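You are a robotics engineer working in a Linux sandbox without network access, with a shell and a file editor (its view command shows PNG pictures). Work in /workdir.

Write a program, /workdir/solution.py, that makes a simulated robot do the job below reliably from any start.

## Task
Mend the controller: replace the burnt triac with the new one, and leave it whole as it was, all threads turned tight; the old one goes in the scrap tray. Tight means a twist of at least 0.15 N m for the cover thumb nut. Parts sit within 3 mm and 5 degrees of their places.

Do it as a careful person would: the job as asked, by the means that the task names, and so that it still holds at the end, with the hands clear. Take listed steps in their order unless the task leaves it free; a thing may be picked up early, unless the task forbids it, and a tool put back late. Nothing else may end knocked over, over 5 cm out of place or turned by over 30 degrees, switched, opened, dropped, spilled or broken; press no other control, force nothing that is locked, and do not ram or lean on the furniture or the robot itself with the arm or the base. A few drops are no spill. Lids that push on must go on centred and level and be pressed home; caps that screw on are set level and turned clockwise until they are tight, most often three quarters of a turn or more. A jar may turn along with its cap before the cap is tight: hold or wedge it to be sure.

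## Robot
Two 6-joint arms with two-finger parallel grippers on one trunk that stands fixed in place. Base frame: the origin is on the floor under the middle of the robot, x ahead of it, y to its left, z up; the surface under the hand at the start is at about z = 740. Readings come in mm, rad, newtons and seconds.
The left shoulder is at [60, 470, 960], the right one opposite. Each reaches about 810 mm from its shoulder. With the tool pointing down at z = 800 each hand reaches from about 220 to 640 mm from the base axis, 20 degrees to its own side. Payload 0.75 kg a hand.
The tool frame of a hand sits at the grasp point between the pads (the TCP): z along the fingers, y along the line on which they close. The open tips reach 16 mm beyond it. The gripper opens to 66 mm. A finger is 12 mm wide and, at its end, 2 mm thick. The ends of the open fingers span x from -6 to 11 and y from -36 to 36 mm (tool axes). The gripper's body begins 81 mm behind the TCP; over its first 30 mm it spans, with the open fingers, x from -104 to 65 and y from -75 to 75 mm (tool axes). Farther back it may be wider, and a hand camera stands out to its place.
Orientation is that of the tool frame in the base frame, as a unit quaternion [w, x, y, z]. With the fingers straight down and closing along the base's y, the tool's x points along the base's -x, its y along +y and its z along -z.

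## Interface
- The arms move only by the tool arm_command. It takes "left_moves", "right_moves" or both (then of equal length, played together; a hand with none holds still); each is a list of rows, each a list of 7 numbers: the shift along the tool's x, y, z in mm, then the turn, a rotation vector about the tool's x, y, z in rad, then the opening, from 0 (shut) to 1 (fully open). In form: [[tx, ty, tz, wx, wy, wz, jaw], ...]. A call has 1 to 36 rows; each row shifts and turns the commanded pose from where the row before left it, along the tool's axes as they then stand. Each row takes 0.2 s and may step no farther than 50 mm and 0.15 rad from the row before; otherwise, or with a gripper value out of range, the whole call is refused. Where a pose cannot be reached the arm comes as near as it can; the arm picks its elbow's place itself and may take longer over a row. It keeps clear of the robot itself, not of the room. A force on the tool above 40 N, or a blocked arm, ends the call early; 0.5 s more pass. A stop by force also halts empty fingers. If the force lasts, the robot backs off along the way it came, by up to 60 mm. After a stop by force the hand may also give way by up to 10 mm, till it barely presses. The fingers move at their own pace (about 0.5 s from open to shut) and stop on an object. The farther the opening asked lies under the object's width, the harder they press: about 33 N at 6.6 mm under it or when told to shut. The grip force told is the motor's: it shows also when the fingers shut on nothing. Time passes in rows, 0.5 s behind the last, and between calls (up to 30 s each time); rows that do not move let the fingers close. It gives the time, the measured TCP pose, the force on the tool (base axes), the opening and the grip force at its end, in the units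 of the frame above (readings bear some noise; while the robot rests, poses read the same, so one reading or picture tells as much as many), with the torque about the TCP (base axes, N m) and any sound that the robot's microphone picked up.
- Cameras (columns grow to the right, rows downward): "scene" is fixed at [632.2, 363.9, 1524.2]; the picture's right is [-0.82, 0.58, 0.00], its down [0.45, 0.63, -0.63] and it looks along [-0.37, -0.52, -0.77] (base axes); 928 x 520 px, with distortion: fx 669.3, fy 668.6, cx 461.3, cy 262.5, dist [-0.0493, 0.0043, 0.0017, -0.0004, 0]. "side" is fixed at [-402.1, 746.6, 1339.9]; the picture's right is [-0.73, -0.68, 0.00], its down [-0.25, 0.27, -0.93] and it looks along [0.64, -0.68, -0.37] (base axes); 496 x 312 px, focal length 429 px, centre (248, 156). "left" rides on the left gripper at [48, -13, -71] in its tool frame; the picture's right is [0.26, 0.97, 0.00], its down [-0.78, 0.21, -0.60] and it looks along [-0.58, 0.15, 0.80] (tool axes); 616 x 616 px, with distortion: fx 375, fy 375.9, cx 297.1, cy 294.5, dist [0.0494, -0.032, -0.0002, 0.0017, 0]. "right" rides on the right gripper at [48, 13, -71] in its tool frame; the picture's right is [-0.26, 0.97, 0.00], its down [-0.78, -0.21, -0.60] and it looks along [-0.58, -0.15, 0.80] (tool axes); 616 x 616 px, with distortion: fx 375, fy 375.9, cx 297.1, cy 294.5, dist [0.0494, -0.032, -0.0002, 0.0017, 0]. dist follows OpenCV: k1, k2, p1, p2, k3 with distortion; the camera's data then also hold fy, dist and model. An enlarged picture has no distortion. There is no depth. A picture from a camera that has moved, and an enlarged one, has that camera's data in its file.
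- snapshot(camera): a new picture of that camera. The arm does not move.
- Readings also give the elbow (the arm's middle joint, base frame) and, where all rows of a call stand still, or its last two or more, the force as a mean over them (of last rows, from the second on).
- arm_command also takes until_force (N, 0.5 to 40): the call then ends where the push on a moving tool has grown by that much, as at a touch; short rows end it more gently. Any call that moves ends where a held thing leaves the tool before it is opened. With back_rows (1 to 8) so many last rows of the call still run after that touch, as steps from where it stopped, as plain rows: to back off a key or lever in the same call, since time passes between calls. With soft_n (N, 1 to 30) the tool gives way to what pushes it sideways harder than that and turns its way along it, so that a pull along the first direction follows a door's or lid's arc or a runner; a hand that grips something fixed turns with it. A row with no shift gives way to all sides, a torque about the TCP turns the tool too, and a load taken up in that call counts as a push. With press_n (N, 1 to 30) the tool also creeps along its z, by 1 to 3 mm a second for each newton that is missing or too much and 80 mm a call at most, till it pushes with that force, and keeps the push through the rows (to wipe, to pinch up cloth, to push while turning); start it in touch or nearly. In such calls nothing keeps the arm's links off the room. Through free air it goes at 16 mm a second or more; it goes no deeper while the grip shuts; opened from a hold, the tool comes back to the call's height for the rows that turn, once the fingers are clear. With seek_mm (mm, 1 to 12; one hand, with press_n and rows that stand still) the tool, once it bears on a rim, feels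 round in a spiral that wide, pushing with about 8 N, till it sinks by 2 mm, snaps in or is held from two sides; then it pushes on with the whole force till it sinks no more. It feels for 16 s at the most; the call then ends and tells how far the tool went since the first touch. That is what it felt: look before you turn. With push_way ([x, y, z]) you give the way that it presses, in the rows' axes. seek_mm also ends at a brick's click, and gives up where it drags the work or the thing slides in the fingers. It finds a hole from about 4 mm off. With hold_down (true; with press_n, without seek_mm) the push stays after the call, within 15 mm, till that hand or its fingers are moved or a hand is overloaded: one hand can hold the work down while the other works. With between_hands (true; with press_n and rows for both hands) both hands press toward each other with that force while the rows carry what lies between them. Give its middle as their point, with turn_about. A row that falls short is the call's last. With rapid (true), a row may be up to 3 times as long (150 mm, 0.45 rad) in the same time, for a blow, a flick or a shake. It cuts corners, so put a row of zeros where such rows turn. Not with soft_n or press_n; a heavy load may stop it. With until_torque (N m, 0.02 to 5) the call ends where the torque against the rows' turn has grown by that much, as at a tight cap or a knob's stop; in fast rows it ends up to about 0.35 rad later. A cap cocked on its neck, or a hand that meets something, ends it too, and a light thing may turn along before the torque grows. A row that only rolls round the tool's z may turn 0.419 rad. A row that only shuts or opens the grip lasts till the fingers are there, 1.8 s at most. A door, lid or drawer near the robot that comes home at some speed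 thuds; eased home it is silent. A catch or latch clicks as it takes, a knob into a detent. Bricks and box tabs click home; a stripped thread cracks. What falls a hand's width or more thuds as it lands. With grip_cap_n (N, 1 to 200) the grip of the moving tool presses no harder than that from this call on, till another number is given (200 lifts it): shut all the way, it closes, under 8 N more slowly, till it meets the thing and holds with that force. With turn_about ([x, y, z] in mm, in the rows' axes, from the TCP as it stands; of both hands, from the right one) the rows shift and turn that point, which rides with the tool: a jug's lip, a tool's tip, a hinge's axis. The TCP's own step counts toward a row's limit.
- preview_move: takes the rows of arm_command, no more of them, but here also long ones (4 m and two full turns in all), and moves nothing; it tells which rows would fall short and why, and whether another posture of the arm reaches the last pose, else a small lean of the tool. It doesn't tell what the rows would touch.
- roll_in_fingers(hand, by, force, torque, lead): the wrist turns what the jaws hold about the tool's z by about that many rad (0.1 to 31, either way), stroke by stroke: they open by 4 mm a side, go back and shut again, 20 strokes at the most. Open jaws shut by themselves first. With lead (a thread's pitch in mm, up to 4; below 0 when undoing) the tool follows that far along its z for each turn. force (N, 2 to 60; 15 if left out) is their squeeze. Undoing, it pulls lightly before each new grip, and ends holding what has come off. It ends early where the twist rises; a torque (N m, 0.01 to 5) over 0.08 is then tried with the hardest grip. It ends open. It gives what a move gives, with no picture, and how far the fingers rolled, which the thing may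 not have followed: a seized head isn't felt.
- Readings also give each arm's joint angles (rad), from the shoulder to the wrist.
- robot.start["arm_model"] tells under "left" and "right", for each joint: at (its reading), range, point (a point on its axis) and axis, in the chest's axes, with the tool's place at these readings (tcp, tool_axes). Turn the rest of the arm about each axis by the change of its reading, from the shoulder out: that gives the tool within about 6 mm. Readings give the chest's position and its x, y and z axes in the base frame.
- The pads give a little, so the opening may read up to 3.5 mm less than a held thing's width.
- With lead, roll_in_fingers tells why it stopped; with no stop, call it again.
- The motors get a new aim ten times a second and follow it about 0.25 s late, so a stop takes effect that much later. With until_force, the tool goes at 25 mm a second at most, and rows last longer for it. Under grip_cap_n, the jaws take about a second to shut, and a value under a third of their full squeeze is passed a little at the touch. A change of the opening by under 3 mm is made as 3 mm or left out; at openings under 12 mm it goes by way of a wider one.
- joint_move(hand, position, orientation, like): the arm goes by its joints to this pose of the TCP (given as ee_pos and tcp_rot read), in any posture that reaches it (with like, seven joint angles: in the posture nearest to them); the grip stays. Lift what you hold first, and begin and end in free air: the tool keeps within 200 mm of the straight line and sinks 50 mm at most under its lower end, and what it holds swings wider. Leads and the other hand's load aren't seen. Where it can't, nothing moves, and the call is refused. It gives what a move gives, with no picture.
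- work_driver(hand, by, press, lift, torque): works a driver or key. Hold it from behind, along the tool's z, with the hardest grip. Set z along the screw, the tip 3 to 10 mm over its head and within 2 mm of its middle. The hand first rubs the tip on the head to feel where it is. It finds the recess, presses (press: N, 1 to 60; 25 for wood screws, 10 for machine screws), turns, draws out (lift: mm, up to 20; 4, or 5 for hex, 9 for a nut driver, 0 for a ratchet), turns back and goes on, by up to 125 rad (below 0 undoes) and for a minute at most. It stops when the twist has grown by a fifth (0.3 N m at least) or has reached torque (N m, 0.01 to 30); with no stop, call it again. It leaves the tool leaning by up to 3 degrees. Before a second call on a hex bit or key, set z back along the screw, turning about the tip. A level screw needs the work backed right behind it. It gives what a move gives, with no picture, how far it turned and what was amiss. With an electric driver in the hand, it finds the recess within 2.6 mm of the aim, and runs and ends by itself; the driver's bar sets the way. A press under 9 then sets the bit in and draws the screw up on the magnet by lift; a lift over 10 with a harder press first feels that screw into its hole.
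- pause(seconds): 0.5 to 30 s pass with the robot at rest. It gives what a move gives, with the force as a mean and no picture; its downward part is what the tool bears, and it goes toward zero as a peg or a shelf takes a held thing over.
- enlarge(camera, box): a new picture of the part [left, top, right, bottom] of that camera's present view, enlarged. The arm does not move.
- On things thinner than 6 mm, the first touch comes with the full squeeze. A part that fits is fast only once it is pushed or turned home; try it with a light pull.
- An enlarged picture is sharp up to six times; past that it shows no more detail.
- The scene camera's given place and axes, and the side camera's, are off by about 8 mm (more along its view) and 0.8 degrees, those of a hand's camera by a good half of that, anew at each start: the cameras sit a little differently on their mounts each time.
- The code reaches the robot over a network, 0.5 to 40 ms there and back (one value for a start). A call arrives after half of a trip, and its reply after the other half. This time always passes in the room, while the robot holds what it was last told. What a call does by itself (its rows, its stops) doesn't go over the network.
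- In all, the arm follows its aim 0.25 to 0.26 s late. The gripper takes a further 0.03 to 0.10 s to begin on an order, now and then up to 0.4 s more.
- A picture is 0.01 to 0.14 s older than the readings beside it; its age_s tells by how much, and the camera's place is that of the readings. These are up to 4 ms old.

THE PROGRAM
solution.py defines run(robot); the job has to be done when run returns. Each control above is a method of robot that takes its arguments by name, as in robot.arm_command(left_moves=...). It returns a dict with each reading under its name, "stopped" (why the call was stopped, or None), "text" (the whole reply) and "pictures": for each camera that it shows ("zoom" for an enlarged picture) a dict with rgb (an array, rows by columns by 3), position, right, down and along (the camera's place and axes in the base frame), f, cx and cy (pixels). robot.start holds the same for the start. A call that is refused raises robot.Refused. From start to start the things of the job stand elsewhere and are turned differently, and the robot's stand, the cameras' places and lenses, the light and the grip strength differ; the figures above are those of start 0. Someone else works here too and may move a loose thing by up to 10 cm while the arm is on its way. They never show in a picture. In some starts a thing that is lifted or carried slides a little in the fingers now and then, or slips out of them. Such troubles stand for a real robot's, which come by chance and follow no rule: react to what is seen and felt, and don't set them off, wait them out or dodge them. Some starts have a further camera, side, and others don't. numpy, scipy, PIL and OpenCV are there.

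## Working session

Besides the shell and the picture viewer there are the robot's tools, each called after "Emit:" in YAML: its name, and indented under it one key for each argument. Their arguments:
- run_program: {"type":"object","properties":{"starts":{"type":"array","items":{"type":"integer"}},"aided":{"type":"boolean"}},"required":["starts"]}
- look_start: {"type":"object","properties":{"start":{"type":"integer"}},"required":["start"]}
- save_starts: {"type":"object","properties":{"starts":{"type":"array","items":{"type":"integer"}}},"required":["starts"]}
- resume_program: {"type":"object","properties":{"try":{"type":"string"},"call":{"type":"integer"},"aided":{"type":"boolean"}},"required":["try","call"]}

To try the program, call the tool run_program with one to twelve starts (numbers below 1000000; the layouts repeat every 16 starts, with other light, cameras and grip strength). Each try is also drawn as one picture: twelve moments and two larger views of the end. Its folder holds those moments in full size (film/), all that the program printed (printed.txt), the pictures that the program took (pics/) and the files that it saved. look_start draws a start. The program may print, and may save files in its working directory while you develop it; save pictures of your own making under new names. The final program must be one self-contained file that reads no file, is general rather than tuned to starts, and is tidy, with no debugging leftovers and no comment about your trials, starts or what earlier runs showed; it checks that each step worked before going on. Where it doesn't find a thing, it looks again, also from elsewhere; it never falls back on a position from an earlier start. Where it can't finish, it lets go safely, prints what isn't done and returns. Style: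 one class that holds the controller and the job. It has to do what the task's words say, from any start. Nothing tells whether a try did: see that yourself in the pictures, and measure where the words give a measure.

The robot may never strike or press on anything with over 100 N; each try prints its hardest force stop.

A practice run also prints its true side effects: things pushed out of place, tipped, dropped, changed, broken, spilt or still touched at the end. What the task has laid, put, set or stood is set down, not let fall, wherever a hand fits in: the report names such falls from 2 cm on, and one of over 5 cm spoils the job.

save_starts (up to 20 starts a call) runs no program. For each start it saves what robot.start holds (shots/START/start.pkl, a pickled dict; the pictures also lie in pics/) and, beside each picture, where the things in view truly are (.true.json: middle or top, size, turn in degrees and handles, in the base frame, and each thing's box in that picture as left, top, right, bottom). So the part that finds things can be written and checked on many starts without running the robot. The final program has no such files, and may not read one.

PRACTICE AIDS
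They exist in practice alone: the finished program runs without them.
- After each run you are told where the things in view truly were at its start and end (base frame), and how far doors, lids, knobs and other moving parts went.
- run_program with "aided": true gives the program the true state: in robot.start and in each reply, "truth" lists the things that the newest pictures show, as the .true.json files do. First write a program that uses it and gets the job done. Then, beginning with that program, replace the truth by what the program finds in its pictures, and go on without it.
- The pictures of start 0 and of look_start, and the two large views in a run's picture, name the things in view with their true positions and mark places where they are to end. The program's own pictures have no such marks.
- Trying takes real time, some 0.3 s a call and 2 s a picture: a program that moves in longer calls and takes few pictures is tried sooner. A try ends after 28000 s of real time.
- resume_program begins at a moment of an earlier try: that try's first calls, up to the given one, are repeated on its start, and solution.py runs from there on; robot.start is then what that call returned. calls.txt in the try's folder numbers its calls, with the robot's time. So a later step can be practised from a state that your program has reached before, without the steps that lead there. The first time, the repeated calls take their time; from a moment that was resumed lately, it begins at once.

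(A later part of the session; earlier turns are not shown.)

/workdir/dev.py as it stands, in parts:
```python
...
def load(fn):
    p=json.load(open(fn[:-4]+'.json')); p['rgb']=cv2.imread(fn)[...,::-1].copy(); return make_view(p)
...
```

```bash
cd /workdir/src; cat job.py
```

```text
class Mender:
    """Replaces the controller's triac."""

    def __init__(self, robot):
        self.robot = robot
        self.left, self.right = (make_arm(side, robot.start) for side in ('left', 'right'))
        self.reply = robot.start
        self.level = 751.0          # height of the mat, until it is measured
        self.box = None             # the controller's pose
        self.mat = None
        self.heard = ''
        self.make_things()

    def make_things(self):
        cover_middle = COVER_TOP - COVER_THICK / 2
        self.cover = make_thing('cover', moved(cover_outline, pose(-cover_middle * UP)), [*COVER_HALF, COVER_THICK / 2],
                                is_cream, cover_middle * UP, 1)
        self.knob = make_thing('knob', knob_outline, [17, 17, 9.5], is_black, [0, SHAFT, KNOB_MIDDLE])
        self.nuts = [make_thing(name, nut_outline, [12, 12, 6.5], is_brass, [0, y, COVER_TOP + 6.5])
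                     for name, y in zip(('right nut', 'left nut'), STUDS)]
        self.old = make_thing('burnt triac', burnt_outline, TRIAC_HALF, is_burnt, [0, SOCKET, SEAT + TRIAC_HALF[2]], 2)
        self.new = make_thing('new triac', triac_outline, TRIAC_HALF, is_blue, [0, SOCKET, SEAT + TRIAC_HALF[2]], 2)
        self.new.fitted = False
        self.tray = make_thing('tray', tray_outline, TRAY_HALF, is_orange, None, 2)
        self.things = [self.cover, self.knob, *self.nuts, self.old, self.new, self.tray]

    # ------------------------------------------------------------ moving

    def call(self, name, **arguments):
        reply = getattr(self.robot, name)(**arguments)
        if 'left_ee_pos' in reply:
            self.reply = reply
            self.heard += ''.join(line for line in reply['text'].splitlines() if line.startswith('heard'))
            take_readings(self.left, reply)
            take_readings(self.right, reply)
        return reply

    def tool(self, arm):
        return corrected(arm, arm.read)

    def play(self, arm, aims, jaws=None, **options):
        """Send the arm's aim through these poses. Gives why it was stopped, or None."""
        rows, poses = [], []
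        last = arm.aim
        for aim, jaw in zip(aims, jaws or [arm.jaw] * len(aims)):
            step = inverse(last) @ aim
            turn = rotvec(step[:3, :3])
            rolling = np.abs(np.r_[step[:3, 3], turn[:2]]).max() < 1e-7
            count = int(max(np.linalg.norm(step[:3, 3]) / 49.5, np.linalg.norm(turn) / (0.41 if rolling else 0.148))) + 1
            for k in range(1, count + 1):
                between = last @ pose(step[:3, 3] * k / count, rot(turn * k / count))
                shift = inverse(poses[-1] if poses else arm.aim) @ between
                rows.append([round(float(v), 6) for v in (*shift[:3, 3], *(turn / count), jaw)])
                poses.append(between)
            last = aim
        for k in range(0, len(rows), 36):
            reply = self.call('arm_command', **{arm.side + '_moves': rows[k:k + 36]}, **options)
            arm.aim, arm.jaw = square_up(poses[k:k + 36][-1]), rows[k:k + 36][-1][6]
            if reply['stopped']:
                self.lose_aim(arm)
                return reply['stopped']
        return None

    def lose_aim(self, arm):
        """The robot has changed the arm's aim by itself: estimate it from the readings."""
        arm.aim, arm.synced = chain(arm, arm.q - sag(arm, arm.q))[0], False

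    def sync(self, arm):
        """Set the arm's aim to a known pose close to where the arm is. Only in free air."""
        if not arm.synced:
            aim = chain(arm, arm.q - sag(arm, arm.q))[0]
            x, y, z, w = Rotation.from_matrix(aim[:3, :3]).as_quat()
            self.call('joint_move', hand=arm.side, position=[float(v) for v in aim[:3, 3]],
                      orientation=[float(v) for v in (w, x, y, z)])
            arm.aim, arm.synced = aim, True

    def aim_for(self, arm, q, ways, push=None):
        """The aim that holds the joints at q, moving these ways against friction and pushing with a force (N)."""
        q_aim = q - sag(arm, q) + arm.servo[:, 1] * ways
        if push is not None:
            q_aim = q_aim + jacobian(arm, q)[:3].T @ push / 1000 / SERVO_STIFFNESS
        return chain(arm, q_aim)[0]

    def move(self, arm, *goals, step=35.0, turn=0.125, opening=None, free=True):
        """Take the tool along straight lines through true poses, with sag and friction allowed for."""
        if opening is not None:
            arm.jaw = float(np.clip(opening / FULL_OPENING, 0, 1))
        q, ways, aims = arm.q, np.zeros(6), []
        for start, goal in zip((self.tool(arm),) + goals, goals):
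            for T in path(arm, start, goal, step, turn):
                before, q = q, solve(arm, within_reach(arm, T, spare=-2), q)
                ways = np.clip(ways + (q - before) / 0.002, -1, 1)
                aims.append(self.aim_for(arm, q, ways))
        stopped = self.play(arm, aims)
        if stopped:
            raise RuntimeError('the %s hand was stopped: %s' % (arm.side, stopped))
        if free:
            learn_servo(arm, arm.q - q, ways)

    def settle(self, arm, goal, point=(0, 0, 0), within=0.5, tries=5, height=0.6):
        """Bring a point of the tool precisely to where it is at the goal, by the joints that do it best."""
        goal = within_reach(arm, goal, apply(goal, point), -3)
        weight = np.array([1, 1, height, 45, 45, 45])
        if np.linalg.norm(pose_gap(self.tool(arm), goal) * weight) > 5:
            self.move(arm, goal, step=12)
        for attempt in range(tries + 1):
            gap = pose_gap(self.tool(arm) @ pose(point), goal @ pose(point)) * weight
            if np.linalg.norm(gap) > 15:
                raise RuntimeError('the %s hand does not get to where it is sent' % arm.side)
            if attempt == tries or (np.hypot(*gap[:2]) < within and np.linalg.norm(gap[2:]) < 2.5 * within):
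                break
            change = best_change(arm, gap, weight * [2, 2, 1, 1, 1, 1], weight, point)
            if not change.any():
                break
            q, ways = arm.q + change, np.sign(change)
            self.play(arm, [self.aim_for(arm, (arm.q + q) / 2, ways), self.aim_for(arm, q, ways)])
            learn_servo(arm, arm.q - q, ways)
        log('settled', attempt, gap / weight * [1, 1, 1, 1000, 1000, 1000])
        return np.hypot(*gap[:2])

    def bear(self, arm, goal, push=(0, 0, 0), rows=3, **options):
        """Aim at a true pose close by, with a force (N, base axes) on top of what it takes to get there."""
        q = solve(arm, goal, arm.q)
        ways = np.clip((q - arm.q) / 0.001, -1, 1)
        return self.play(arm, [self.aim_for(arm, arm.q + (q - arm.q) * min(1, k / max(rows - 1, 1)), ways,
                                            np.array(push) * min(1, k / max(rows - 1, 1)))
                               for k in range(1, rows + 1)], **options)

    def relax(self, arm):
        """Aim at where the arm is, so that it presses on nothing."""
        self.play(arm, [self.aim_for(arm, arm.q, np.zeros(6))] * 2)

    def roll(self, arm, by, step=0.4, **options):
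        """Turn the wrist alone, about the tool's z."""
        count = int(abs(by) / step) + 1
        return self.play(arm, [arm.aim @ flat(0 * UP, by * k / count) for k in range(1, count + 1)], **options)

    def grip(self, arm, opening, **options):
        arm.jaw = float(np.clip(opening / FULL_OPENING, 0, 1))
        self.play(arm, [arm.aim], **options)

    # ------------------------------------------------------------ keeping clear

    def obstacles(self, but=()):
        """Boxes (pose, half sizes) round all that stands on the table."""
        top = 65.0 if self.knob.fitted else SHAFT_TOP
        boxes = [(self.box @ pose([0, 0, 22.1]), [29, 85, 22.1]), (self.box @ pose([0, SHAFT, top / 2]), [17, 17, top / 2])]
        boxes += [(self.box @ pose([0, y, 28.6]), [12, 12, 28.6]) for y in STUDS]
        boxes = [] if 'housing' in but else boxes
        boxes += [(self.mat @ pose([x, y, STRIP_TOP / 2]), [30, 5, STRIP_TOP / 2]) for x, y in STRIPS]
        boxes.append((self.mat @ pose([150, 0, -10], rot([0, 0.3, 0])) @ pose([50, 0, 140]), [50, 260, 140]))   # leaflet
        boxes.append((pose([0, 0, 700]), [150, 600, 145]))                                        # the robot's stand
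        return boxes + [(thing.pose, thing.half) for thing in self.things
                        if thing.pose is not None and not thing.fitted and thing.name not in but
                        and thing is not self.left.held and thing is not self.right.held]

    def room(self, points, but=()):
        return min(box_distance(points, T, np.array(half)) for T, half in self.obstacles(but))

    def clearance(self, arm, poses, opening=None, but=()):
        """How near the hand and its load come to anything, at these poses of the tool."""
        points = hand_points(arm.opening if opening is None else opening)
        if arm.held:
            points = np.vstack([points, apply(arm.hold, box_points(arm.held.half, 12))])
        return self.room(np.vstack([apply(T, points) for T in poses]), but)

    def travel(self, arm, goal, opening=None):
        """Go to a pose over all that is in the way, and no higher than that takes."""
        start = self.tool(arm)
        wide = max(arm.opening, opening or 0)
        enough = min(14, self.clearance(arm, [start], wide) - 1, self.clearance(arm, [goal], wide) - 1)
        low, high = sorted([start[2, 3], goal[2, 3]])
        for height in np.r_[low, np.arange(low + 15, high + 200, 15)]:
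            stops = [raised(T, max(height - T[2, 3], 0)) for T in (start, goal)]
            poses = path(arm, *stops, 12, 0.15)
            lowest = min(apply(T, HAND_BODY)[:, 2].min() for T in poses)
            if self.clearance(arm, poses, wide) > (enough if height == low else 14) and lowest > self.level + 10:
                break
        if stops[0][2, 3] > start[2, 3] and not arm.synced:
            self.move(arm, stops[0], free=False)
        self.sync(arm)
        way = [T for T, end in zip(stops, (self.tool(arm), goal)) if T[2, 3] > end[2, 3] + 4]
        self.move(arm, *way, goal, opening=opening)

    # ------------------------------------------------------------ looking

    def look(self, arm, around=None, width=None):
        """A picture from the hand, enlarged about a point of the base frame if one is given."""
        if around is None:
            view = arm.lens = make_view(self.call('snapshot', camera=arm.side)['pictures'][arm.side])
        else:
            point = apply(inverse(self.tool(arm) @ arm.mount), around)
            half = np.clip(0.5 * width / point[2] * arm.lens.f[0], 55, arm.lens.size.min() / 2)
            middle = np.clip(project(arm.lens, point), half, arm.lens.size - half)
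            box = [int(v) for v in (*(middle - half), *(middle + half))]
            view = make_view(self.call('enlarge', camera=arm.side, box=box)['pictures']['zoom'])
        view.tool = corrected(arm, view.told @ inverse(arm.told_mount))
        view.pose = view.tool @ arm.mount
        view.opening = arm.opening
        self.hide_fingers(arm, view)
        view.clear = view.hidden
        if arm.held:
            view.hidden = view.hidden + hull_mask(view, apply(inverse(arm.mount) @ arm.hold, corners(arm.held.half + 2)))
        return view

    def hide_fingers(self, arm, view):
        view.hidden = sum(hull_mask(view, apply(inverse(arm.mount), finger_hull(side, view.opening)), 5)
                          for side in (-1, 1))

    def calibrate_camera(self, arm):
        """Find how the camera sits on the hand, from the fingertips at two openings."""
        views = []
        for opening in (40, FULL_OPENING):
            self.grip(arm, opening)
            views.append(self.look(arm, apply(self.tool(arm), [4, 0, TIP]), 105))
            views[-1].hidden = 0 * views[-1].hidden
        fingers = [(view, finger_outline(side, view.opening)) for view in views for side in (-1, 1)]
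        mount = arm.told_mount
        for reach in (90, 30):
            tips = [(view, rows[8, :3], project(view, apply(inverse(mount), rows[8, :3]))
                     + best_shifts(view, rows, inverse(mount), reach)[0][1]) for view, rows in fingers]
            shift = least_squares(lambda x: np.concatenate([
                project(view, apply(inverse(pose(x) @ mount), tip)) - uv for view, tip, uv in tips]),
                np.zeros(3), loss='soft_l1', f_scale=3).x
            mount = pose(shift) @ mount

        def seat(x):
            return pose(arm.told_mount[:3, 3] + x[:3], rot(x[3:]) @ arm.told_mount[:3, :3])

        parts = [(view, lambda eye, rows=rows: rows, lambda x: inverse(seat(x))) for view, rows in fingers]
        x, seen = fit_outlines(parts, np.r_[mount[:3, 3] - arm.told_mount[:3, 3], 0, 0, 0],
                               lambda x: x / [2, 2, 2, 0.003, 0.003, 0.003], (12, 8, 5, 3, 2, 2))
        log('camera', arm.side, x[:3], x[3:] * 1000, np.array(seen)[:, 0])
        if min(fit for fit, _ in seen) < 0.5:
            return False
        arm.mount = seat(x)
        return True

    def spot_controller(self, view):
        """Poses of the closed controller and of the mat in a wide view, or None."""
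        a, b, light, green = colours(view)
        patches = blobs(green & (view.hidden == 0), 400)
        if not patches:
            return None
        hull = np.zeros_like(view.hidden)
        cv2.fillConvexPoly(hull, cv2.convexHull(np.vstack(patches[:3]).astype(np.int32)), 1)
        hull = cv2.dilate(hull, np.ones((25, 25)))
        best = None
        for patch in blobs((hull > 0) & (a > -0.16) & (a < 0.1) & (b < 0.36) & (light > 0.2), 200)[:4]:
            middle, short, long, yaw = footprint(on_level(view, patch, self.level + COVER_TOP))
            if not (35 < short < 110 and 100 < long < 210):
                continue
            for heading in (yaw, yaw + np.pi):
                found = locate(view, closed_outline, flat([*middle, self.level], heading), [30, 30, 30, .04, .04, .1],
                               24, (-0.06, 0, 0.06), (0.94, 1, 1.06), COVER_TOP * UP)
                log('cover', found.fit, found.seen, found.pose[:3, 3], yaw_of(found.pose))
                if found.seen > 0.7 and found.fit > 0.5 and (best is None or found.fit > best.fit):
                    best = found
        return best and best.pose

    def see_workplace(self, view, rough):
        """Fit the closed controller and the mat together. Gives the controller's pose as this view has it."""
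        found = locate(view, closed_outline, self.box, [12, 12, 12, .03, .03, .05], 50 if rough else 24,
                       (-0.05, 0, 0.05) if rough else (0,), (0.95, 1, 1.05) if rough else (1,), COVER_TOP * UP)
        if found.fit < 0.5 or found.seen < 0.5:
            return None
        T = inverse(view.pose) @ found.pose
        mat = inverse(self.box) @ self.mat
        parts = [(view, closed_outline, lambda x: T @ twist(x)),
                 (view, mat_outline, lambda x: T @ twist(x) @ mat @ flat([x[6], x[7], 0], x[8]))]
        x, seen = fit_outlines(parts, np.zeros(9), lambda x: x / [9, 9, 9, .05, .05, .05, .3, .3, .002],
                               (10, 6, 4, 3, 2, 2))
        log('workplace', np.ravel(seen), x[6:])
        return found.pose @ twist(x) if seen[0][0] > 0.5 else None

    def calibrate_arm(self, arm, stations, fix_box):
        """Look at the controller from several poses, and fit the arm's reading errors to what is seen."""
        sightings = []
        for k, (offset, distance, yaw, lean) in enumerate(stations):
            T = tool_at(apply(self.box, np.add(offset, COVER_TOP * UP)), yaw + yaw_of(self.box), lean)
            self.move(arm, within_reach(arm, T @ pose(-distance * UP), spare=15))
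            view = self.look(arm)
            box = self.see_workplace(view, len(sightings) < 2)
            if box is None:
                continue
            read = view.told @ inverse(arm.told_mount)
            sightings.append((arm.q, inverse(chain(arm, arm.q)[0]) @ read, inverse(box) @ view.tool))
            start = self.box

            def box_at(x):
                return start if fix_box else flat(start[:3, 3] + x[12:15], yaw_of(start) + x[15])

            def residuals(x):
                gaps = [pose_gap(true_pose(arm, q, x[:12]) @ rest, box_at(x) @ tool) for q, rest, tool in sightings]
                spread = np.r_[.012, .015, .015, .035, .025, .025, 6, 6, 6, .008, .008, .004, 50, 50, 30, .1]
                return np.r_[(np.array(gaps) / [.7, .7, .7, .005, .005, .006]).ravel(), x / spread]

            x, left = minimise(residuals, np.r_[arm.errors, np.zeros(4)], 3)
            arm.errors, box = x[:12], box_at(x)
            self.mat, self.box, self.level = box @ inverse(self.box) @ self.mat, box, box[2, 3]
        log('arm', arm.side, len(sightings), arm.errors * [*[1000] * 6, 1, 1, 1, 1000, 1000, 1000],
            'rms', left[:-16].reshape(-1, 6).std(0), 'box', self.box[:3, 3], yaw_of(self.box))
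        if len(sightings) < 4:
            raise RuntimeError('the %s camera does not find the controller' % arm.side)

    def survey(self):
        right, left = self.right, self.left
        for arm, sign in ((left, 1), (right, -1)):
            self.sync(arm)
            self.move(arm, tool_at([330, 200 if sign > 0 else -90, 1000]))
            if not self.calibrate_camera(arm):
                raise RuntimeError('camera')
        view = self.look(right)
        self.box = self.spot_controller(view)
        self.box = flat([*self.box[:2, 3], self.level], yaw_of(self.box))
        self.mat = self.box @ pose([-44.8, 0, 0])
        self.calibrate_arm(right, [((-20, -10, 0), 190, 0, (0, 0, 0)), ((-30, -60, 0), 130, -0.9, (0, 0, 0)),
                                   ((-10, 20, 0), 90, 0, (0.1, -0.1, 0)), ((-70, -40, 0), 120, 0.2, (0, -0.4, 0)),
                                   ((-40, 0, 0), 120, 1.2, (0.35, 0, 0)), ((0, -30, 0), 90, 1.5, (0, 0, 0)),
                                   ((-40, -70, 0), 130, 0.5, (-0.15, 0.1, 0))], False)
        self.move(right, tool_at([330, -260, 1000]))
        self.calibrate_arm(left, [((-30, 30, 0), 190, 0, (-0.2, -0.1, 0)), ((-70, 60, 0), 130, -0.6, (0, 0, 0)),
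                                  ((-10, 40, 0), 110, 0.2, (-0.6, 0, 0)), ((-30, 30, 0), 110, -1.3, (-0.5, -0.2, 0)),
                                  ((-60, 30, 0), 120, -0.2, (-0.1, -0.4, 0))], True)
        self.move(left, tool_at([330, 230, 1000]))
```

```bash
cd /workdir/src; cat work.py steps.py devtail.py; cat ../build.py; cat ../e21.py
```

```text
    # ------------------------------------------------------------ finding things

    def controller_outline(self, eye):
        if not self.cover.fitted:
            return housing_outline(eye)
        return closed_outline(eye) if all(t.fitted for t in [self.knob, *self.nuts]) else cover_outline(eye)

    def see_controller(self, arm, near, ignore=0.0):
        """Measure the controller anew, so that its pose is truest at a point (own frame).
        From a poor viewpoint, shifts up to some millimetres can be ignored."""
        found = locate(self.look(arm), self.controller_outline, self.box, [4, 4, 2, .01, .01, .04], 30, (0, -0.05, 0.05))
        log('controller', found.fit, found.seen, pose_gap(self.box, found.pose) * [1, 1, 1, 57, 57, 57])
        if found.fit < 0.45 or found.seen < 0.25:
            self.lost = True
            raise RuntimeError('the controller is not where it was')
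        ends = [[0, y, RIM_TOP] for y in STUDS]
        if np.abs(apply(found.pose, ends) - apply(self.box, ends))[:, :2].max() > ignore:
            self.box = flat(apply(found.pose, near), yaw_of(found.pose)) @ pose(-np.array(near, float))
        for thing in self.things:
            if thing.fitted:
                thing.pose = self.box @ thing.seat

    def sight(self, arm, thing):
        """Measure a loose thing anew, near where it was. Tells whether it is there."""
        size = 2 * np.linalg.norm(thing.half)
        view = self.look(arm, thing.pose[:3, 3], size + 45)
        reach = int(min(16 * view.f[0] / np.linalg.norm(view.pose[:3, 3] - thing.pose[:3, 3]), 110))
        found = locate_thing(view, thing, thing.pose, [8, 8, 1.5, .01, .01, .3 if thing.turns else .001], reach,
                             (0, -0.15, 0.15) if thing.turns else (0,))
        log('sight', thing.name, found.fit, found.seen, pose_gap(thing.pose, found.pose) * [1, 1, 1, 57, 57, 57])
        if found.fit < 0.55 or found.seen < 0.4:
            return False
        thing.pose = resting(found.pose)
        return True

    def spot(self, view, thing):
        """The pose of a thing that lies anywhere in a wide view, or None."""
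        mask = thing.colour(*colours(view)[:3]) & (view.hidden == 0)
        mask = cv2.morphologyEx(mask.astype(np.uint8), cv2.MORPH_CLOSE, np.ones((7, 7)))
        rests = [np.eye(3)]
        if thing in (self.new, self.old):
            rests = [rot([0, -np.pi / 2, 0]), np.eye(3), rot([np.pi / 2, 0, 0]), rot([0, np.pi, 0])]
        others = [t.pose[:3, 3] for t in self.things if t.colour is thing.colour and t is not thing and t.pose is not None]
        best = None
        for patch in blobs(mask, 120, 5):
            points = on_level(view, patch, self.level + thing.half.min())
            middle, short, long, yaw = footprint(points)
            if not (1.2 * thing.half.min() < short and 1.3 * thing.half.max() < long < 2.8 * np.linalg.norm(thing.half)):
                continue
            if np.hypot(*(middle - self.mat[:2, 3])) > 420 or any(np.hypot(*(middle - p[:2])) < 15 for p in others):
                continue
            for R in rests:
                guess = pose([*middle, self.level + half_height(thing, pose(0 * UP, R))], rot(UP * yaw) @ R)
                turns = np.arange(0, 6.28, np.pi / 18) if thing.turns else (0,)
                found = locate_thing(view, thing, guess, [10, 10, 3, .01, .01, 9 if thing.turns else .001], 14, turns)
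                log('  spot', thing.name, middle, short, long, found.fit, found.seen)
                if found.fit > 0.65 and found.seen > 0.55 and (best is None or found.fit > best.fit + 0.05):
                    best = found
        return best and resting(best.pose)

    def search(self, arm, thing, near):
        """Look for a thing round a place, from one lookout after another."""
        thing.pose = None
        for x, y in ((-40, 0), (-120, 0), (-70, 100), (-70, -100), (20, 60), (20, -60), (-150, 130), (-150, -130)):
            p = [np.clip(near[0] + x, 270, self.mat[0, 3] + 40), near[1] + y, self.level + 160]
            self.travel(arm, within_reach(arm, tool_at(p), spare=15), None if arm.held else FULL_OPENING)
            thing.pose = self.spot(self.look(arm), thing)
            if thing.pose is not None:
                log('found', thing.name, thing.pose[:3, 3], np.degrees(rotvec(thing.pose[:3, :3])))
                return
        raise RuntimeError('the %s is not to be found' % thing.name)

    # ------------------------------------------------------------ taking and putting

    def approach(self, arm, thing, grasp, opening):
        """Hover over a loose thing and measure it. grasp: the tool's pose in the thing's frame."""
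        before = thing.pose
        self.travel(arm, raised(before @ grasp, 2 * half_height(thing, before) + 20), opening)
        if not self.sight(arm, thing):
            self.search(arm, thing, before[:3, 3])
            raise RuntimeError('the %s was not where it had been' % thing.name)

    def close_on(self, arm, goal, width, above=20.0):
        """Lower the open hand to a pose, and shut it on something of this width."""
        self.move(arm, raised(goal, above), step=20)
        self.settle(arm, raised(goal, above), TIPS, 1.5, 2)
        self.move(arm, goal, step=8)
        self.settle(arm, goal, TIPS, 0.8, 3)
        self.relax(arm)
        self.grip(arm, 0)
        log('gripped', arm.opening)
        if not width - 4.5 < arm.opening < width + 1.5:
            self.grip(arm, min(width + 14, FULL_OPENING))
            self.move(arm, raised(goal, above), free=False)
            raise RuntimeError('the %s hand closed to %.0f mm on a thing of %.0f mm' % (arm.side, arm.opening, width))

    def note_hold(self, arm, thing, grasp):
        """The thing is in the hand: squared by the fingers, and otherwise as it stood."""
        off = inverse(self.tool(arm)) @ thing.pose @ grasp
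        arm.hold = twist([off[0, 3], 0, off[2, 3], 0, rotvec(off[:3, :3])[1], 0]) @ inverse(grasp)
        arm.held, arm.width, thing.fitted = thing, arm.opening, False

    def take_centred(self, arm, thing, grasp):
        """Take a round thing with two grips crosswise, which centre it under the wrist."""
        width = 2 * thing.half[0]
        turn = np.pi / 2 * np.sign(posture(arm, thing.pose @ grasp)[5]) * arm.spin
        first = grasp @ flat(0 * UP, -turn)
        self.approach(arm, thing, first, width + 14)
        self.close_on(arm, thing.pose @ first, width, 2 * thing.half[2] + 2)
        across = self.tool(arm)[:3, 1]
        thing.pose[:3, 3] -= across * (across @ (thing.pose[:3, 3] - self.tool(arm)[:3, 3]))
        self.grip(arm, width + 9)
        self.roll(arm, turn)
        self.grip(arm, 0)
        self.note_hold(arm, thing, grasp)
        log('centred', arm.hold[:3, 3])
        self.move(arm, raised(self.tool(arm), 15), step=10, free=False)

    def take(self, arm, thing, grasp):
        width = width_in(thing, grasp)
        self.approach(arm, thing, grasp, min(width + 14, FULL_OPENING))
        self.close_on(arm, thing.pose @ grasp, width, 2 * half_height(thing, thing.pose) + 2)
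        self.note_hold(arm, thing, grasp)
        self.move(arm, raised(self.tool(arm), 15), step=10, free=False)

    def check_hold(self, arm):
        """Measure how the held thing sits in the fingers."""
        thing = arm.held
        if arm.opening > arm.width - 5:
            view = self.look(arm, apply(self.tool(arm) @ arm.hold, 0 * UP), 2 * np.linalg.norm(thing.half) + 25)
            view.hidden = view.clear
            found = locate(view, moved(thing.shape, pose(-TIPS) @ arm.hold), view.tool @ pose(TIPS),
                           [4, 0.3, 3, .01, .2, .01], 60, middle=arm.hold[:3, 3] - TIPS)
            slip = inverse(view.tool @ pose(TIPS)) @ found.pose
            log('hold', thing.name, found.fit, found.seen, pose_gap(np.eye(4), slip) * [1, 1, 1, 57, 57, 57])
            if found.fit > 0.45:
                arm.hold = pose(TIPS) @ slip @ pose(-TIPS) @ arm.hold
                return
        raise RuntimeError('the %s has slipped' % thing.name)

    def hover_with(self, arm, goal, height):
        """Carry the held thing to a height over its goal."""
        self.travel(arm, raised(goal, height) @ inverse(arm.hold))
        self.check_hold(arm)

    def let_go(self, arm, rise, spread=12):
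        thing = arm.held
        self.relax(arm)
        thing.pose, arm.held = resting(self.tool(arm) @ arm.hold), None
        self.grip(arm, arm.width + spread + 2)
        self.move(arm, raised(self.tool(arm), rise), step=15, free=False)

    def put_down(self, arm, goal):
        """Set the held thing down, at a pose in which it just touches."""
        thing = arm.held
        self.hover_with(arm, goal, 16)
        tool = goal @ inverse(arm.hold)
        self.move(arm, raised(tool, 6), step=8)
        self.settle(arm, raised(tool, 6), TIPS, 1.5, 1)
        self.bear(arm, raised(tool, -1.5), -2 * UP, 4)
        log('put', thing.name, pose_gap(tool, self.tool(arm)) * [1, 1, 1, 57, 57, 57])
        self.let_go(arm, 2 * half_height(thing, goal) + 18)
        thing.pose[2, 3] = goal[2, 3] - half_height(thing, goal) + half_height(thing, thing.pose)

    # ------------------------------------------------------------ choosing grasps and places

    def feasible(self, arm, thing, tool, grasp):
        """Room that the open hand has at a pose of the tool; below zero if the arm can't take it well."""
        if spare_reach(arm, raised(tool, 40)) < 15:
            return -1
        q = posture(arm, tool)
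        if abs(q[5]) > 2.7 or abs(q[3]) > 1.3 or not 0.35 < q[4] < 2.05:
            return -1
        return self.room(apply(tool, hand_points(width_in(thing, grasp) + 14)), [thing.name])

    def best_grasp(self, arm, thing, start, tools):
        """Room and grasp for the first of these tool poses that has plenty of room, or else for the roomiest."""
        best = (-99, None)
        for tool in tools:
            grasp = inverse(start) @ tool
            best = max(best, (self.feasible(arm, thing, tool, grasp), grasp), key=lambda plan: plan[0])
            if best[0] > 8:
                break
        return best

    def top_grasp(self, arm, thing, start):
        """A grasp from above, leaned outward if the reach calls for it."""
        yaws = [np.arctan2(start[1, k], start[0, k]) + turn for k in (1, 0, 2) if abs(start[2, k]) < 0.7
                for turn in (-np.pi / 2, np.pi / 2)]
        yaws = sorted(yaws[:2], key=np.cos, reverse=True) + yaws[2:]
        p = start[:3, 3] - 2 * UP
        return self.best_grasp(arm, thing, start, (within_reach(arm, tips_at(p, yaw), p, 20) for yaw in yaws))

    def triac_grasp(self, start):
        """The grasp that brings the new triac on: by its faces if it stands, else one that can tip it up."""
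        if start[2, 2] > 0.7:
            tools = [start @ tips_at(2 * UP, yaw, 0.6) for yaw in (np.pi / 2, -np.pi / 2)]
            return self.best_grasp(self.left, self.new, start, tools)
        ways = [start[:3, 2]] if start[2, 2] > -0.7 else [start[:3, 0], -start[:3, 0]]
        tools = [tips_at(start[:3, 3] - 1.5 * UP, np.arctan2(-way[1], -way[0]), -0.73) for way in ways]
        return self.best_grasp(self.left, self.new, start, tools)

    def triac_place(self, grasp, R):
        """A place and a turn for the triac, held at orientation R, with room for this grasp and the next."""
        thing = self.new
        height = self.level + half_height(thing, pose(0 * UP, R))
        spots = [apply(self.mat, [x, y, 0])[:2] for x in range(-75, 50, 20) for y in range(70, 251, 20)]
        best = (4, None)
        for p in sorted(spots, key=lambda p: np.hypot(*(p - thing.pose[:2, 3]))):
            if self.room([[*p, height]], [thing.name]) < 30:
                continue
            for turn in sorted(np.arange(-np.pi, np.pi, np.pi / 8), key=abs):
                goal = pose([*p, height], rot(UP * turn) @ R)
                room = self.feasible(self.left, thing, goal @ grasp, grasp)
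                if room > best[0]:
                    after = resting(goal)
                    room = min(room, self.feasible(self.left, thing, after @ tips_at(2 * UP, np.pi / 2, 0.6), grasp)
                               if after[2, 2] > 0.7 else self.triac_grasp(after)[0])
                    best = max(best, (room, goal), key=lambda plan: plan[0])
                if best[0] > 15:
                    return goal
        if best[1] is None:
            raise RuntimeError('there is no room to turn the new triac')
        return best[1]

    def fetch_new_triac(self):
        """Stand the new triac up, and take it by its faces."""
        arm, thing = self.left, self.new
        for _ in range(6):
            start = thing.pose
            room, grasp = self.triac_grasp(start)
            log('plan', start[2, 2], room)
            if room < 6:
                grasp, R = self.top_grasp(arm, thing, start)[1], start[:3, :3]
            elif start[2, 2] > 0.7:
                return self.take(arm, thing, grasp)
            else:
                R = rot((start @ grasp)[:3, 1] * 1.38) @ start[:3, :3]
            goal = self.triac_place(grasp, R)
            self.take(arm, thing, grasp)
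            self.put_down(arm, goal)
        raise RuntimeError('the new triac does not stand up')

    # ------------------------------------------------------------ the nuts

    def nut_grasp(self, nut, yaw, x=0.5):
        """Pose of the tool on a nut that is on its stud."""
        return tips_at(apply(self.box @ nut.seat, (NUT_PITCH * nut.turned / (2 * np.pi) - 2.5) * UP), yaw, 0, x)

    def regrip_nut(self, nut, roll, x=0.5):
        """Let go of a nut on its stud, turn the wrist to an angle, and take it again."""
        arm = self.right
        self.grip(arm, 36)
        self.roll(arm, arm.spin * (roll - arm.q[5]))
        self.settle(arm, self.nut_grasp(nut, yaw_of(self.tool(arm) @ pose(0 * UP, DOWN)), x), TIPS * [0, 0, 1], 0.7, 3)
        self.relax(arm)
        self.grip(arm, 0)
        if not 20.5 < arm.opening < 25.5:
            raise RuntimeError('the %s is not between the fingers' % nut.name)

    def twist_felt(self, arm):
        return arm.moment @ arm.read[:3, 2]

    def tighten(self, nut):
        """Turn a seated nut on in small steps, with the pads' middles. Gives the twist that it has taken."""
        arm = self.right
        self.grip(arm, 36)
        self.roll(arm, -0.6 - arm.q[5])
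        idle = []
        for _ in range(6):
            self.roll(arm, 0.05)
            idle.append(-self.twist_felt(arm))
        self.regrip_nut(nut, arm.q[5], TIPS[0])
        self.bear(arm, self.tool(arm), -8 * UP)
        twists = [0.0]
        while len(twists) < 30:
            self.roll(arm, 0.04)
            twists.append(-self.twist_felt(arm) - np.mean(idle[1:]))
            means = np.convolve(twists, [0.5, 0.5], 'valid')
            if means[-1] > TARGET_TWIST or (means.max() > 0.17 and means.argmax() < len(means) - 4):
                break
        log('tighten', np.array(idle), np.array(twists))
        self.relax(arm)
        self.grip(arm, 36)
        return means.max()


import pickle, base64, traceback, copy, time as _time
np.set_printoptions(precision=2, suppress=True, linewidth=200)
NCALL = [0]
def log(*a):
    print('[%d]' % NCALL[0], *[('%.3f' % x if isinstance(x, float) else x) for x in a], flush=True)
_call = Mender.call
def _counted(self, name, **kw):
    NCALL[0] += 1
    try:
        r = _call(self, name, **kw)
    except self.robot.Refused:
        NCALL[0] -= 1; raise
    snd = [l for l in r.get('text', '').split('\n') if 'sound' in l.lower() or 'hear' in l.lower()]
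    if snd or r.get('stopped'): log('!!', r.get('stopped'), snd)
    for t in r.get('truth') or []:
        TRUTH.setdefault(t['name'], []).append(t)
    return r
TRUTH = {}
Mender.call = _counted
_look = Mender.look
def _logged_look(self, arm, *a, **k):
    v = _look(self, arm, *a, **k)
    NV[0] += 1
    pickle.dump(dict(n=NCALL[0], side=arm.side, pose=v.pose, tool=v.tool, told=v.told, mount=arm.mount, opening=v.opening, box=self.box, mat=self.mat, level=self.level, held=arm.held and arm.held.name, hold=getattr(arm, 'hold', None), poses={t.name: t.pose for t in self.things}), open('views.pkl', 'ab'))
    return v
NV = [0]
Mender.look = _logged_look
def checkpoint(m, name):
    d = {k: v for k, v in m.__dict__.items() if k not in ('robot', 'reply') and not callable(v)}
    for s in ('left', 'right'):
        d[s] = copy.copy(d[s]); L = d[s].lens; d[s].lens = SimpleNamespace(f=L.f, c=L.c, dist=L.dist, size=L.size)
    things = d.pop('things')
    for k in ('cover', 'knob', 'nuts', 'old', 'new', 'tray'): d.pop(k)
    d['state'] = [{k: v for k, v in t.__dict__.items() if k not in ('shape', 'colour', 'half', 'seat', 'turns')} for t in things]
    for s in ('left', 'right'): d[s].held = d[s].held and [t.name for t in things].index(d[s].held.name) + 1
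    pickle.dump((NCALL[0], d), open('ck_%s.pkl' % name, 'wb')); log('CHECKPOINT', name, 't', m.reply['time_s'])
def restore(robot, blob):
    m = Mender.__new__(Mender); NCALL[0], d = pickle.loads(base64.b64decode(blob)); m.__dict__.update(d); m.robot = robot; m.reply = robot.start
    for a in (m.left, m.right): a.spin = np.sign(a.axes[5] @ a.tool[:3, 2])
    m.make_things(); m.heard = ''
    for t, s in zip(m.things, m.__dict__.pop('state', [])): t.__dict__.update(s)
    for a in (m.left, m.right): a.held = m.things[a.held - 1] if a.held else None
    return m
def show(m, arm, tag=''):
    T = m.tool(arm)
    log(tag, arm.side[0], 'p', T[:3, 3], 'rot', np.degrees(rotvec(T[:3, :3] @ DOWN)), 'F', arm.force, 'M', arm.moment, 'w', arm.opening, m.reply.get(arm.side + '_grip_force'), m.reply['stopped'] or '', m.reply.get('sound', ''))
def torques(m, arm, tag=''):
    qa = arm.q.copy()
    for _ in range(8):
        qa = qa + np.linalg.solve(jacobian(arm, qa), pose_gap(chain(arm, qa)[0], arm.aim))
    F = np.array(m.reply.get(arm.side + '_mean force', arm.force))
    tau = jacobian(arm, arm.q).T @ np.r_[F / 1000, arm.moment]
    log(tag, 'lag', (arm.q - qa - sag(arm, arm.q)) * 1000, 'tau', tau, 'F', F)
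def truth(m, *names):
    for t in m.reply.get('truth') or []:
        if any(n in t['name'] for n in names): log('   T', t['name'], t.get('centre'), t.get('yaw'), t.get('tilt'))
import sys,base64,pickle
# build.py script.py [checkpoint.pkl]
s=''.join(open(f'src/{f}.py').read() for f in('head','geo','view','shapes','arm','job','work','steps','devtail'))
if len(sys.argv)>2:
    b=open(sys.argv[2],'rb').read();s+='BLOB = %r\n'%base64.b64encode(b);print('resume at call',pickle.loads(b)[0])
open('solution.py','w').write(s+open(sys.argv[1]).read())
def run(robot):
    m = restore(robot, BLOB)
    a, b = m.right, m.left
    nut = m.nuts[0]; nut.turned = 11; nut.fitted = True
    def tr(): m.look(a); log([(t['name'][:8], t['centre'], t['yaw']) for t in m.reply['truth'] if t['name'][:5] in ('cover', 'black') and t['centre'][0] > 400 or 'hous' in t['name']])
    for k in range(4):
        m.regrip_nut(nut, -2.85); q0 = a.q[5]
        stop = m.roll(a, 5.7, 0.12, until_torque=0.08); nut.turned = max(0, nut.turned - (a.q[5] - q0))
        log('stroke', a.q[5] - q0, a.moment, stop); tr()
        if stop: break
    m.grip(a, 36); m.sync(a)
    global TARGET_TWIST
    TARGET_TWIST = 0.33
    log(m.tighten(nut)); tr()
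    m.move(a, raised(m.tool(a), 30))
    checkpoint(m, 'tight')
    knob = m.knob; knob.pose = pose([358, -240, m.level + 9.5])
    m.take_centred(a, knob, tips_at([0,0,-2.5], 0, 0, 3.6))
    H = a.hold; m.check_hold(a); a.hold = H
    m.hover_with(a, m.box @ knob.seat, 34); a.hold = H; m.see_controller(a, [0, SHAFT, 55])
    goal = m.box @ knob.seat
    def gap(tag): log(tag, pose_gap(goal, m.tool(a) @ a.hold) * [1,1,1,57,57,57], a.force, a.opening)
    for off in ((3.5, 0), (2.5, 0), (0, 2.0), (0, 0)):
        T = pose([*off, 0]) @ goal @ inverse(a.hold)
        m.move(a, raised(T, 19), step=8, free=False); m.settle(a, raised(T, 18), a.hold[:3,3], 0.4, 4); gap('over')
        for z in (12, 6): m.bear(a, raised(T, z), -2*UP, 4); gap('down')
        tr()
        if off != (0, 0): m.bear(a, raised(T, 19), 0*UP, 5)
    for F in (0, 4, 8, 14, 20, 26, 30):
        m.bear(a, T, -F*UP); gap('push %d' % F)
        if 'snap' in m.heard: break
    tr(); m.let_go(a, 30); tr()
```

```bash
cd /workdir; ls runs/029_start0 runs/029_start0/pics runs/029_start0/film; cat dev.py mont.py; cat shots/0/*scene*.true.json 2>/dev/null | head -100; ls shots/0 shots/0/pics
```

```text
runs/029_start0:
calls.txt
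ck_tight.pkl
film
film.png
pics
printed.txt
solution.py
views.pkl

runs/029_start0/film:
00_467s.png
01_492s.png
02_492s.png
03_519s.png
04_519s.png
05_557s.png
06_557s.png
07_587s.png
08_587s.png
09_618s.png
10_618s.png
11_648s.png

runs/029_start0/pics:
488_right.json
488_right.png
496_right.json
496_right.png
504_right.json
504_right.png
513_right.json
513_right.png
541_right.json
541_right.png
544_zoom.json
544_zoom.png
556_zoom.json
556_zoom.png
558_zoom.json
558_zoom.png
559_right.json
559_right.png
568_right.json
568_right.png
575_right.json
575_right.png
581_right.json
581_right.png
590_right.json
590_right.png
598_right.json
598_right.png
602_right.json
602_right.png
import os
os.environ.setdefault('OMP_NUM_THREADS','1');os.environ.setdefault('OPENBLAS_NUM_THREADS','1')
from types import SimpleNamespace
import numpy as np, cv2, json, glob, pickle, sys, time, itertools
from scipy.spatial.transform import Rotation
from scipy.optimize import least_squares
np.set_printoptions(precision=2,suppress=True,linewidth=190)
exec(compile(''.join(open(f'/workdir/src/{_f}.py').read() for _f in ['geo','view','shapes','arm','job','work','steps']),'src','exec'))
def load(fn):
    p=json.load(open(fn[:-4]+'.json')); p['rgb']=cv2.imread(fn)[...,::-1].copy(); return make_view(p)
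def overlay(v,items,sc=1,crop=None):
    im=cv2.resize(v.rgb[...,::-1],None,fx=sc,fy=sc,interpolation=cv2.INTER_CUBIC)
    for uv,col in items:
        for p in uv:
            if abs(p).max()<5000: cv2.circle(im,tuple(np.round(((p+.5)*sc-.5)*16).astype(int).tolist()),14,col,-1,cv2.LINE_AA,4)
    if crop is not None: im=im[int(crop[1]*sc):int(crop[3]*sc),int(crop[0]*sc):int(crop[2]*sc)]
    return im
def grid(ims,cols,fn='view/a.png'):
    h=max(i.shape[0] for i in ims);w=max(i.shape[1] for i in ims)
    ims=[np.pad(i,((0,h-i.shape[0]),(0,w-i.shape[1]),(0,0))) for i in ims]
    while len(ims)%cols: ims.append(ims[0]*0)
    cv2.imwrite(fn,np.vstack([np.hstack(ims[k:k+cols]) for k in range(0,len(ims),cols)]))
def log(*a): print(*[('%.3f' % x if isinstance(x, float) else x) for x in a])
def views(run):
    """pictures of a dev run with the poses that the program gave them: {call: view}"""
    meta=[];f=open(run+'/views.pkl','rb')
    while True:
        try: meta.append(pickle.load(f))
        except EOFError: break
    fs=[x for x in sorted(glob.glob(run+'/pics/*.json'),key=lambda x:int(x.split('/')[-1].split('_')[0])) if 'true' not in x and '/000_' not in x]
    js=[(x,np.array(json.load(open(x))['position']),json.load(open(x))['f']) for x in fs];out={};k=0
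    for m in meta:
        while k<len(js) and abs(js[k][1]-m['told'][:3,3]).max()>0.01:k+=1
        if k==len(js):break
        m['file']=js[k][0][:-5]+'.png';k+=1;out[m['n']]=m
    return out
def getview(m):
    v=load(m['file']);v.pose=m['pose'];v.tool=m['tool'];v.opening=m['opening'];v.meta=m
    Mender.hide_fingers(None,SimpleNamespace(mount=m['mount']),v);return v
import sys,cv2,numpy as np
# usage: mont.py out cols height files...
out,cols,h=sys.argv[1],int(sys.argv[2]),int(sys.argv[3])
ims=[cv2.imread(f) for f in sys.argv[4:]]
ims=[cv2.resize(i,(int(i.shape[1]*h/i.shape[0]),h),interpolation=cv2.INTER_AREA) for i in ims]
w=max(i.shape[1] for i in ims)
o=[]
for i,f in zip(ims,sys.argv[4:]):
    i=np.ascontiguousarray(np.pad(i,((0,0),(0,w-i.shape[1]),(0,0))))
    cv2.putText(i,f.split('/')[-1][:-4],(3,12),0,0.42,(0,255,255),1); o.append(i)
while len(o)%cols: o.append(o[0]*0)
cv2.imwrite(out,np.vstack([np.hstack(o[k:k+cols]) for k in range(0,len(o),cols)]))
shots/0:
pics
start.pkl

shots/0/pics:
000_left.json
000_left.png
000_left.true.json
000_right.json
000_right.png
000_right.true.json
000_scene.json
000_scene.png
000_scene.true.json
000_side.json
000_side.png
000_side.true.json
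```

```bash
cd /workdir; P=runs/029_start0/pics; python3 mont.py view/a.png 3 500 $P/556_zoom.png $P/559_right.png $P/568_right.png $P/575_right.png $P/581_right.png $P/590_right.png; cat shots/0/pics/000_scene.true.json | python3 -c "
import json,sys
d=json.load(sys.stdin)
for t in (d if isinstance(d,list) else d.get('things',d)): print(t)
"
```

```text
{'name': 'cream cover', 'centre': [444.0, -97.0, 790.0], 'size': [156.0, 58.0, 10.0], 'yaw': -90.0, 'tilt': 0, 'foot_top_z': [785.0, 795.0], 'box': [329, 271, 430, 379]}
{'name': 'triac', 'centre': [312.0, 59.0, 759.0], 'size': [30.0, 16.0, 23.0], 'yaw': 140.0, 'tilt': 90, 'foot_top_z': [751.0, 767.0], 'box': [520, 356, 545, 379]}
{'name': 'cover thumb nut', 'centre': [444.0, -31.0, 801.0], 'size': [24.0, 24.0, 13.0], 'yaw': -90.0, 'tilt': 0, 'foot_top_z': [795.0, 808.0], 'box': [395, 342, 415, 363]}
{'name': 'cover thumb nut', 'centre': [444.0, -163.0, 801.0], 'size': [24.0, 24.0, 13.0], 'yaw': -90.0, 'tilt': 0, 'foot_top_z': [795.0, 808.0], 'box': [342, 273, 361, 292]}
{'name': 'black controller knob', 'centre': [444.0, -123.0, 807.0], 'size': [34.0, 34.0, 19.0], 'yaw': -90.0, 'tilt': 0, 'foot_top_z': [797.0, 816.0], 'box': [353, 287, 381, 315]}
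{'name': 'scrap tray', 'top': [412.0, 108.0, 755.0], 'size': [94.0, 74.0], 'yaw': -8.0}
{'name': 'scrap tray', 'centre': [412.0, 108.0, 760.0], 'size': [100.0, 80.0, 18.0], 'yaw': -8.0, 'tilt': 0, 'foot_top_z': [751.0, 769.0], 'box': [442, 394, 544, 487]}
{'name': 'controller housing', 'centre': [444.0, -97.0, 781.0], 'size': [170.0, 58.0, 60.0], 'yaw': -90.0, 'tilt': 0, 'foot_top_z': [751.0, 811.0], 'box': [332, 282, 430, 389]}
{'name': 'green project board', 'centre': [399.0, -97.0, 751.0], 'size': [560.0, 220.0, 23.0], 'yaw': -90.0, 'tilt': 0, 'foot_top_z': [740.0, 763.0], 'box': [252, 175, 611, 533]}
{'name': 'controller leaflet', 'centre': [648.0, -118.0, 873.0], 'size': [420.0, 193.0, 265.0], 'yaw': -90.0, 'tilt': 0, 'foot_top_z': [740.0, 1005.0], 'box': [49, 183, 386, 533]}
```

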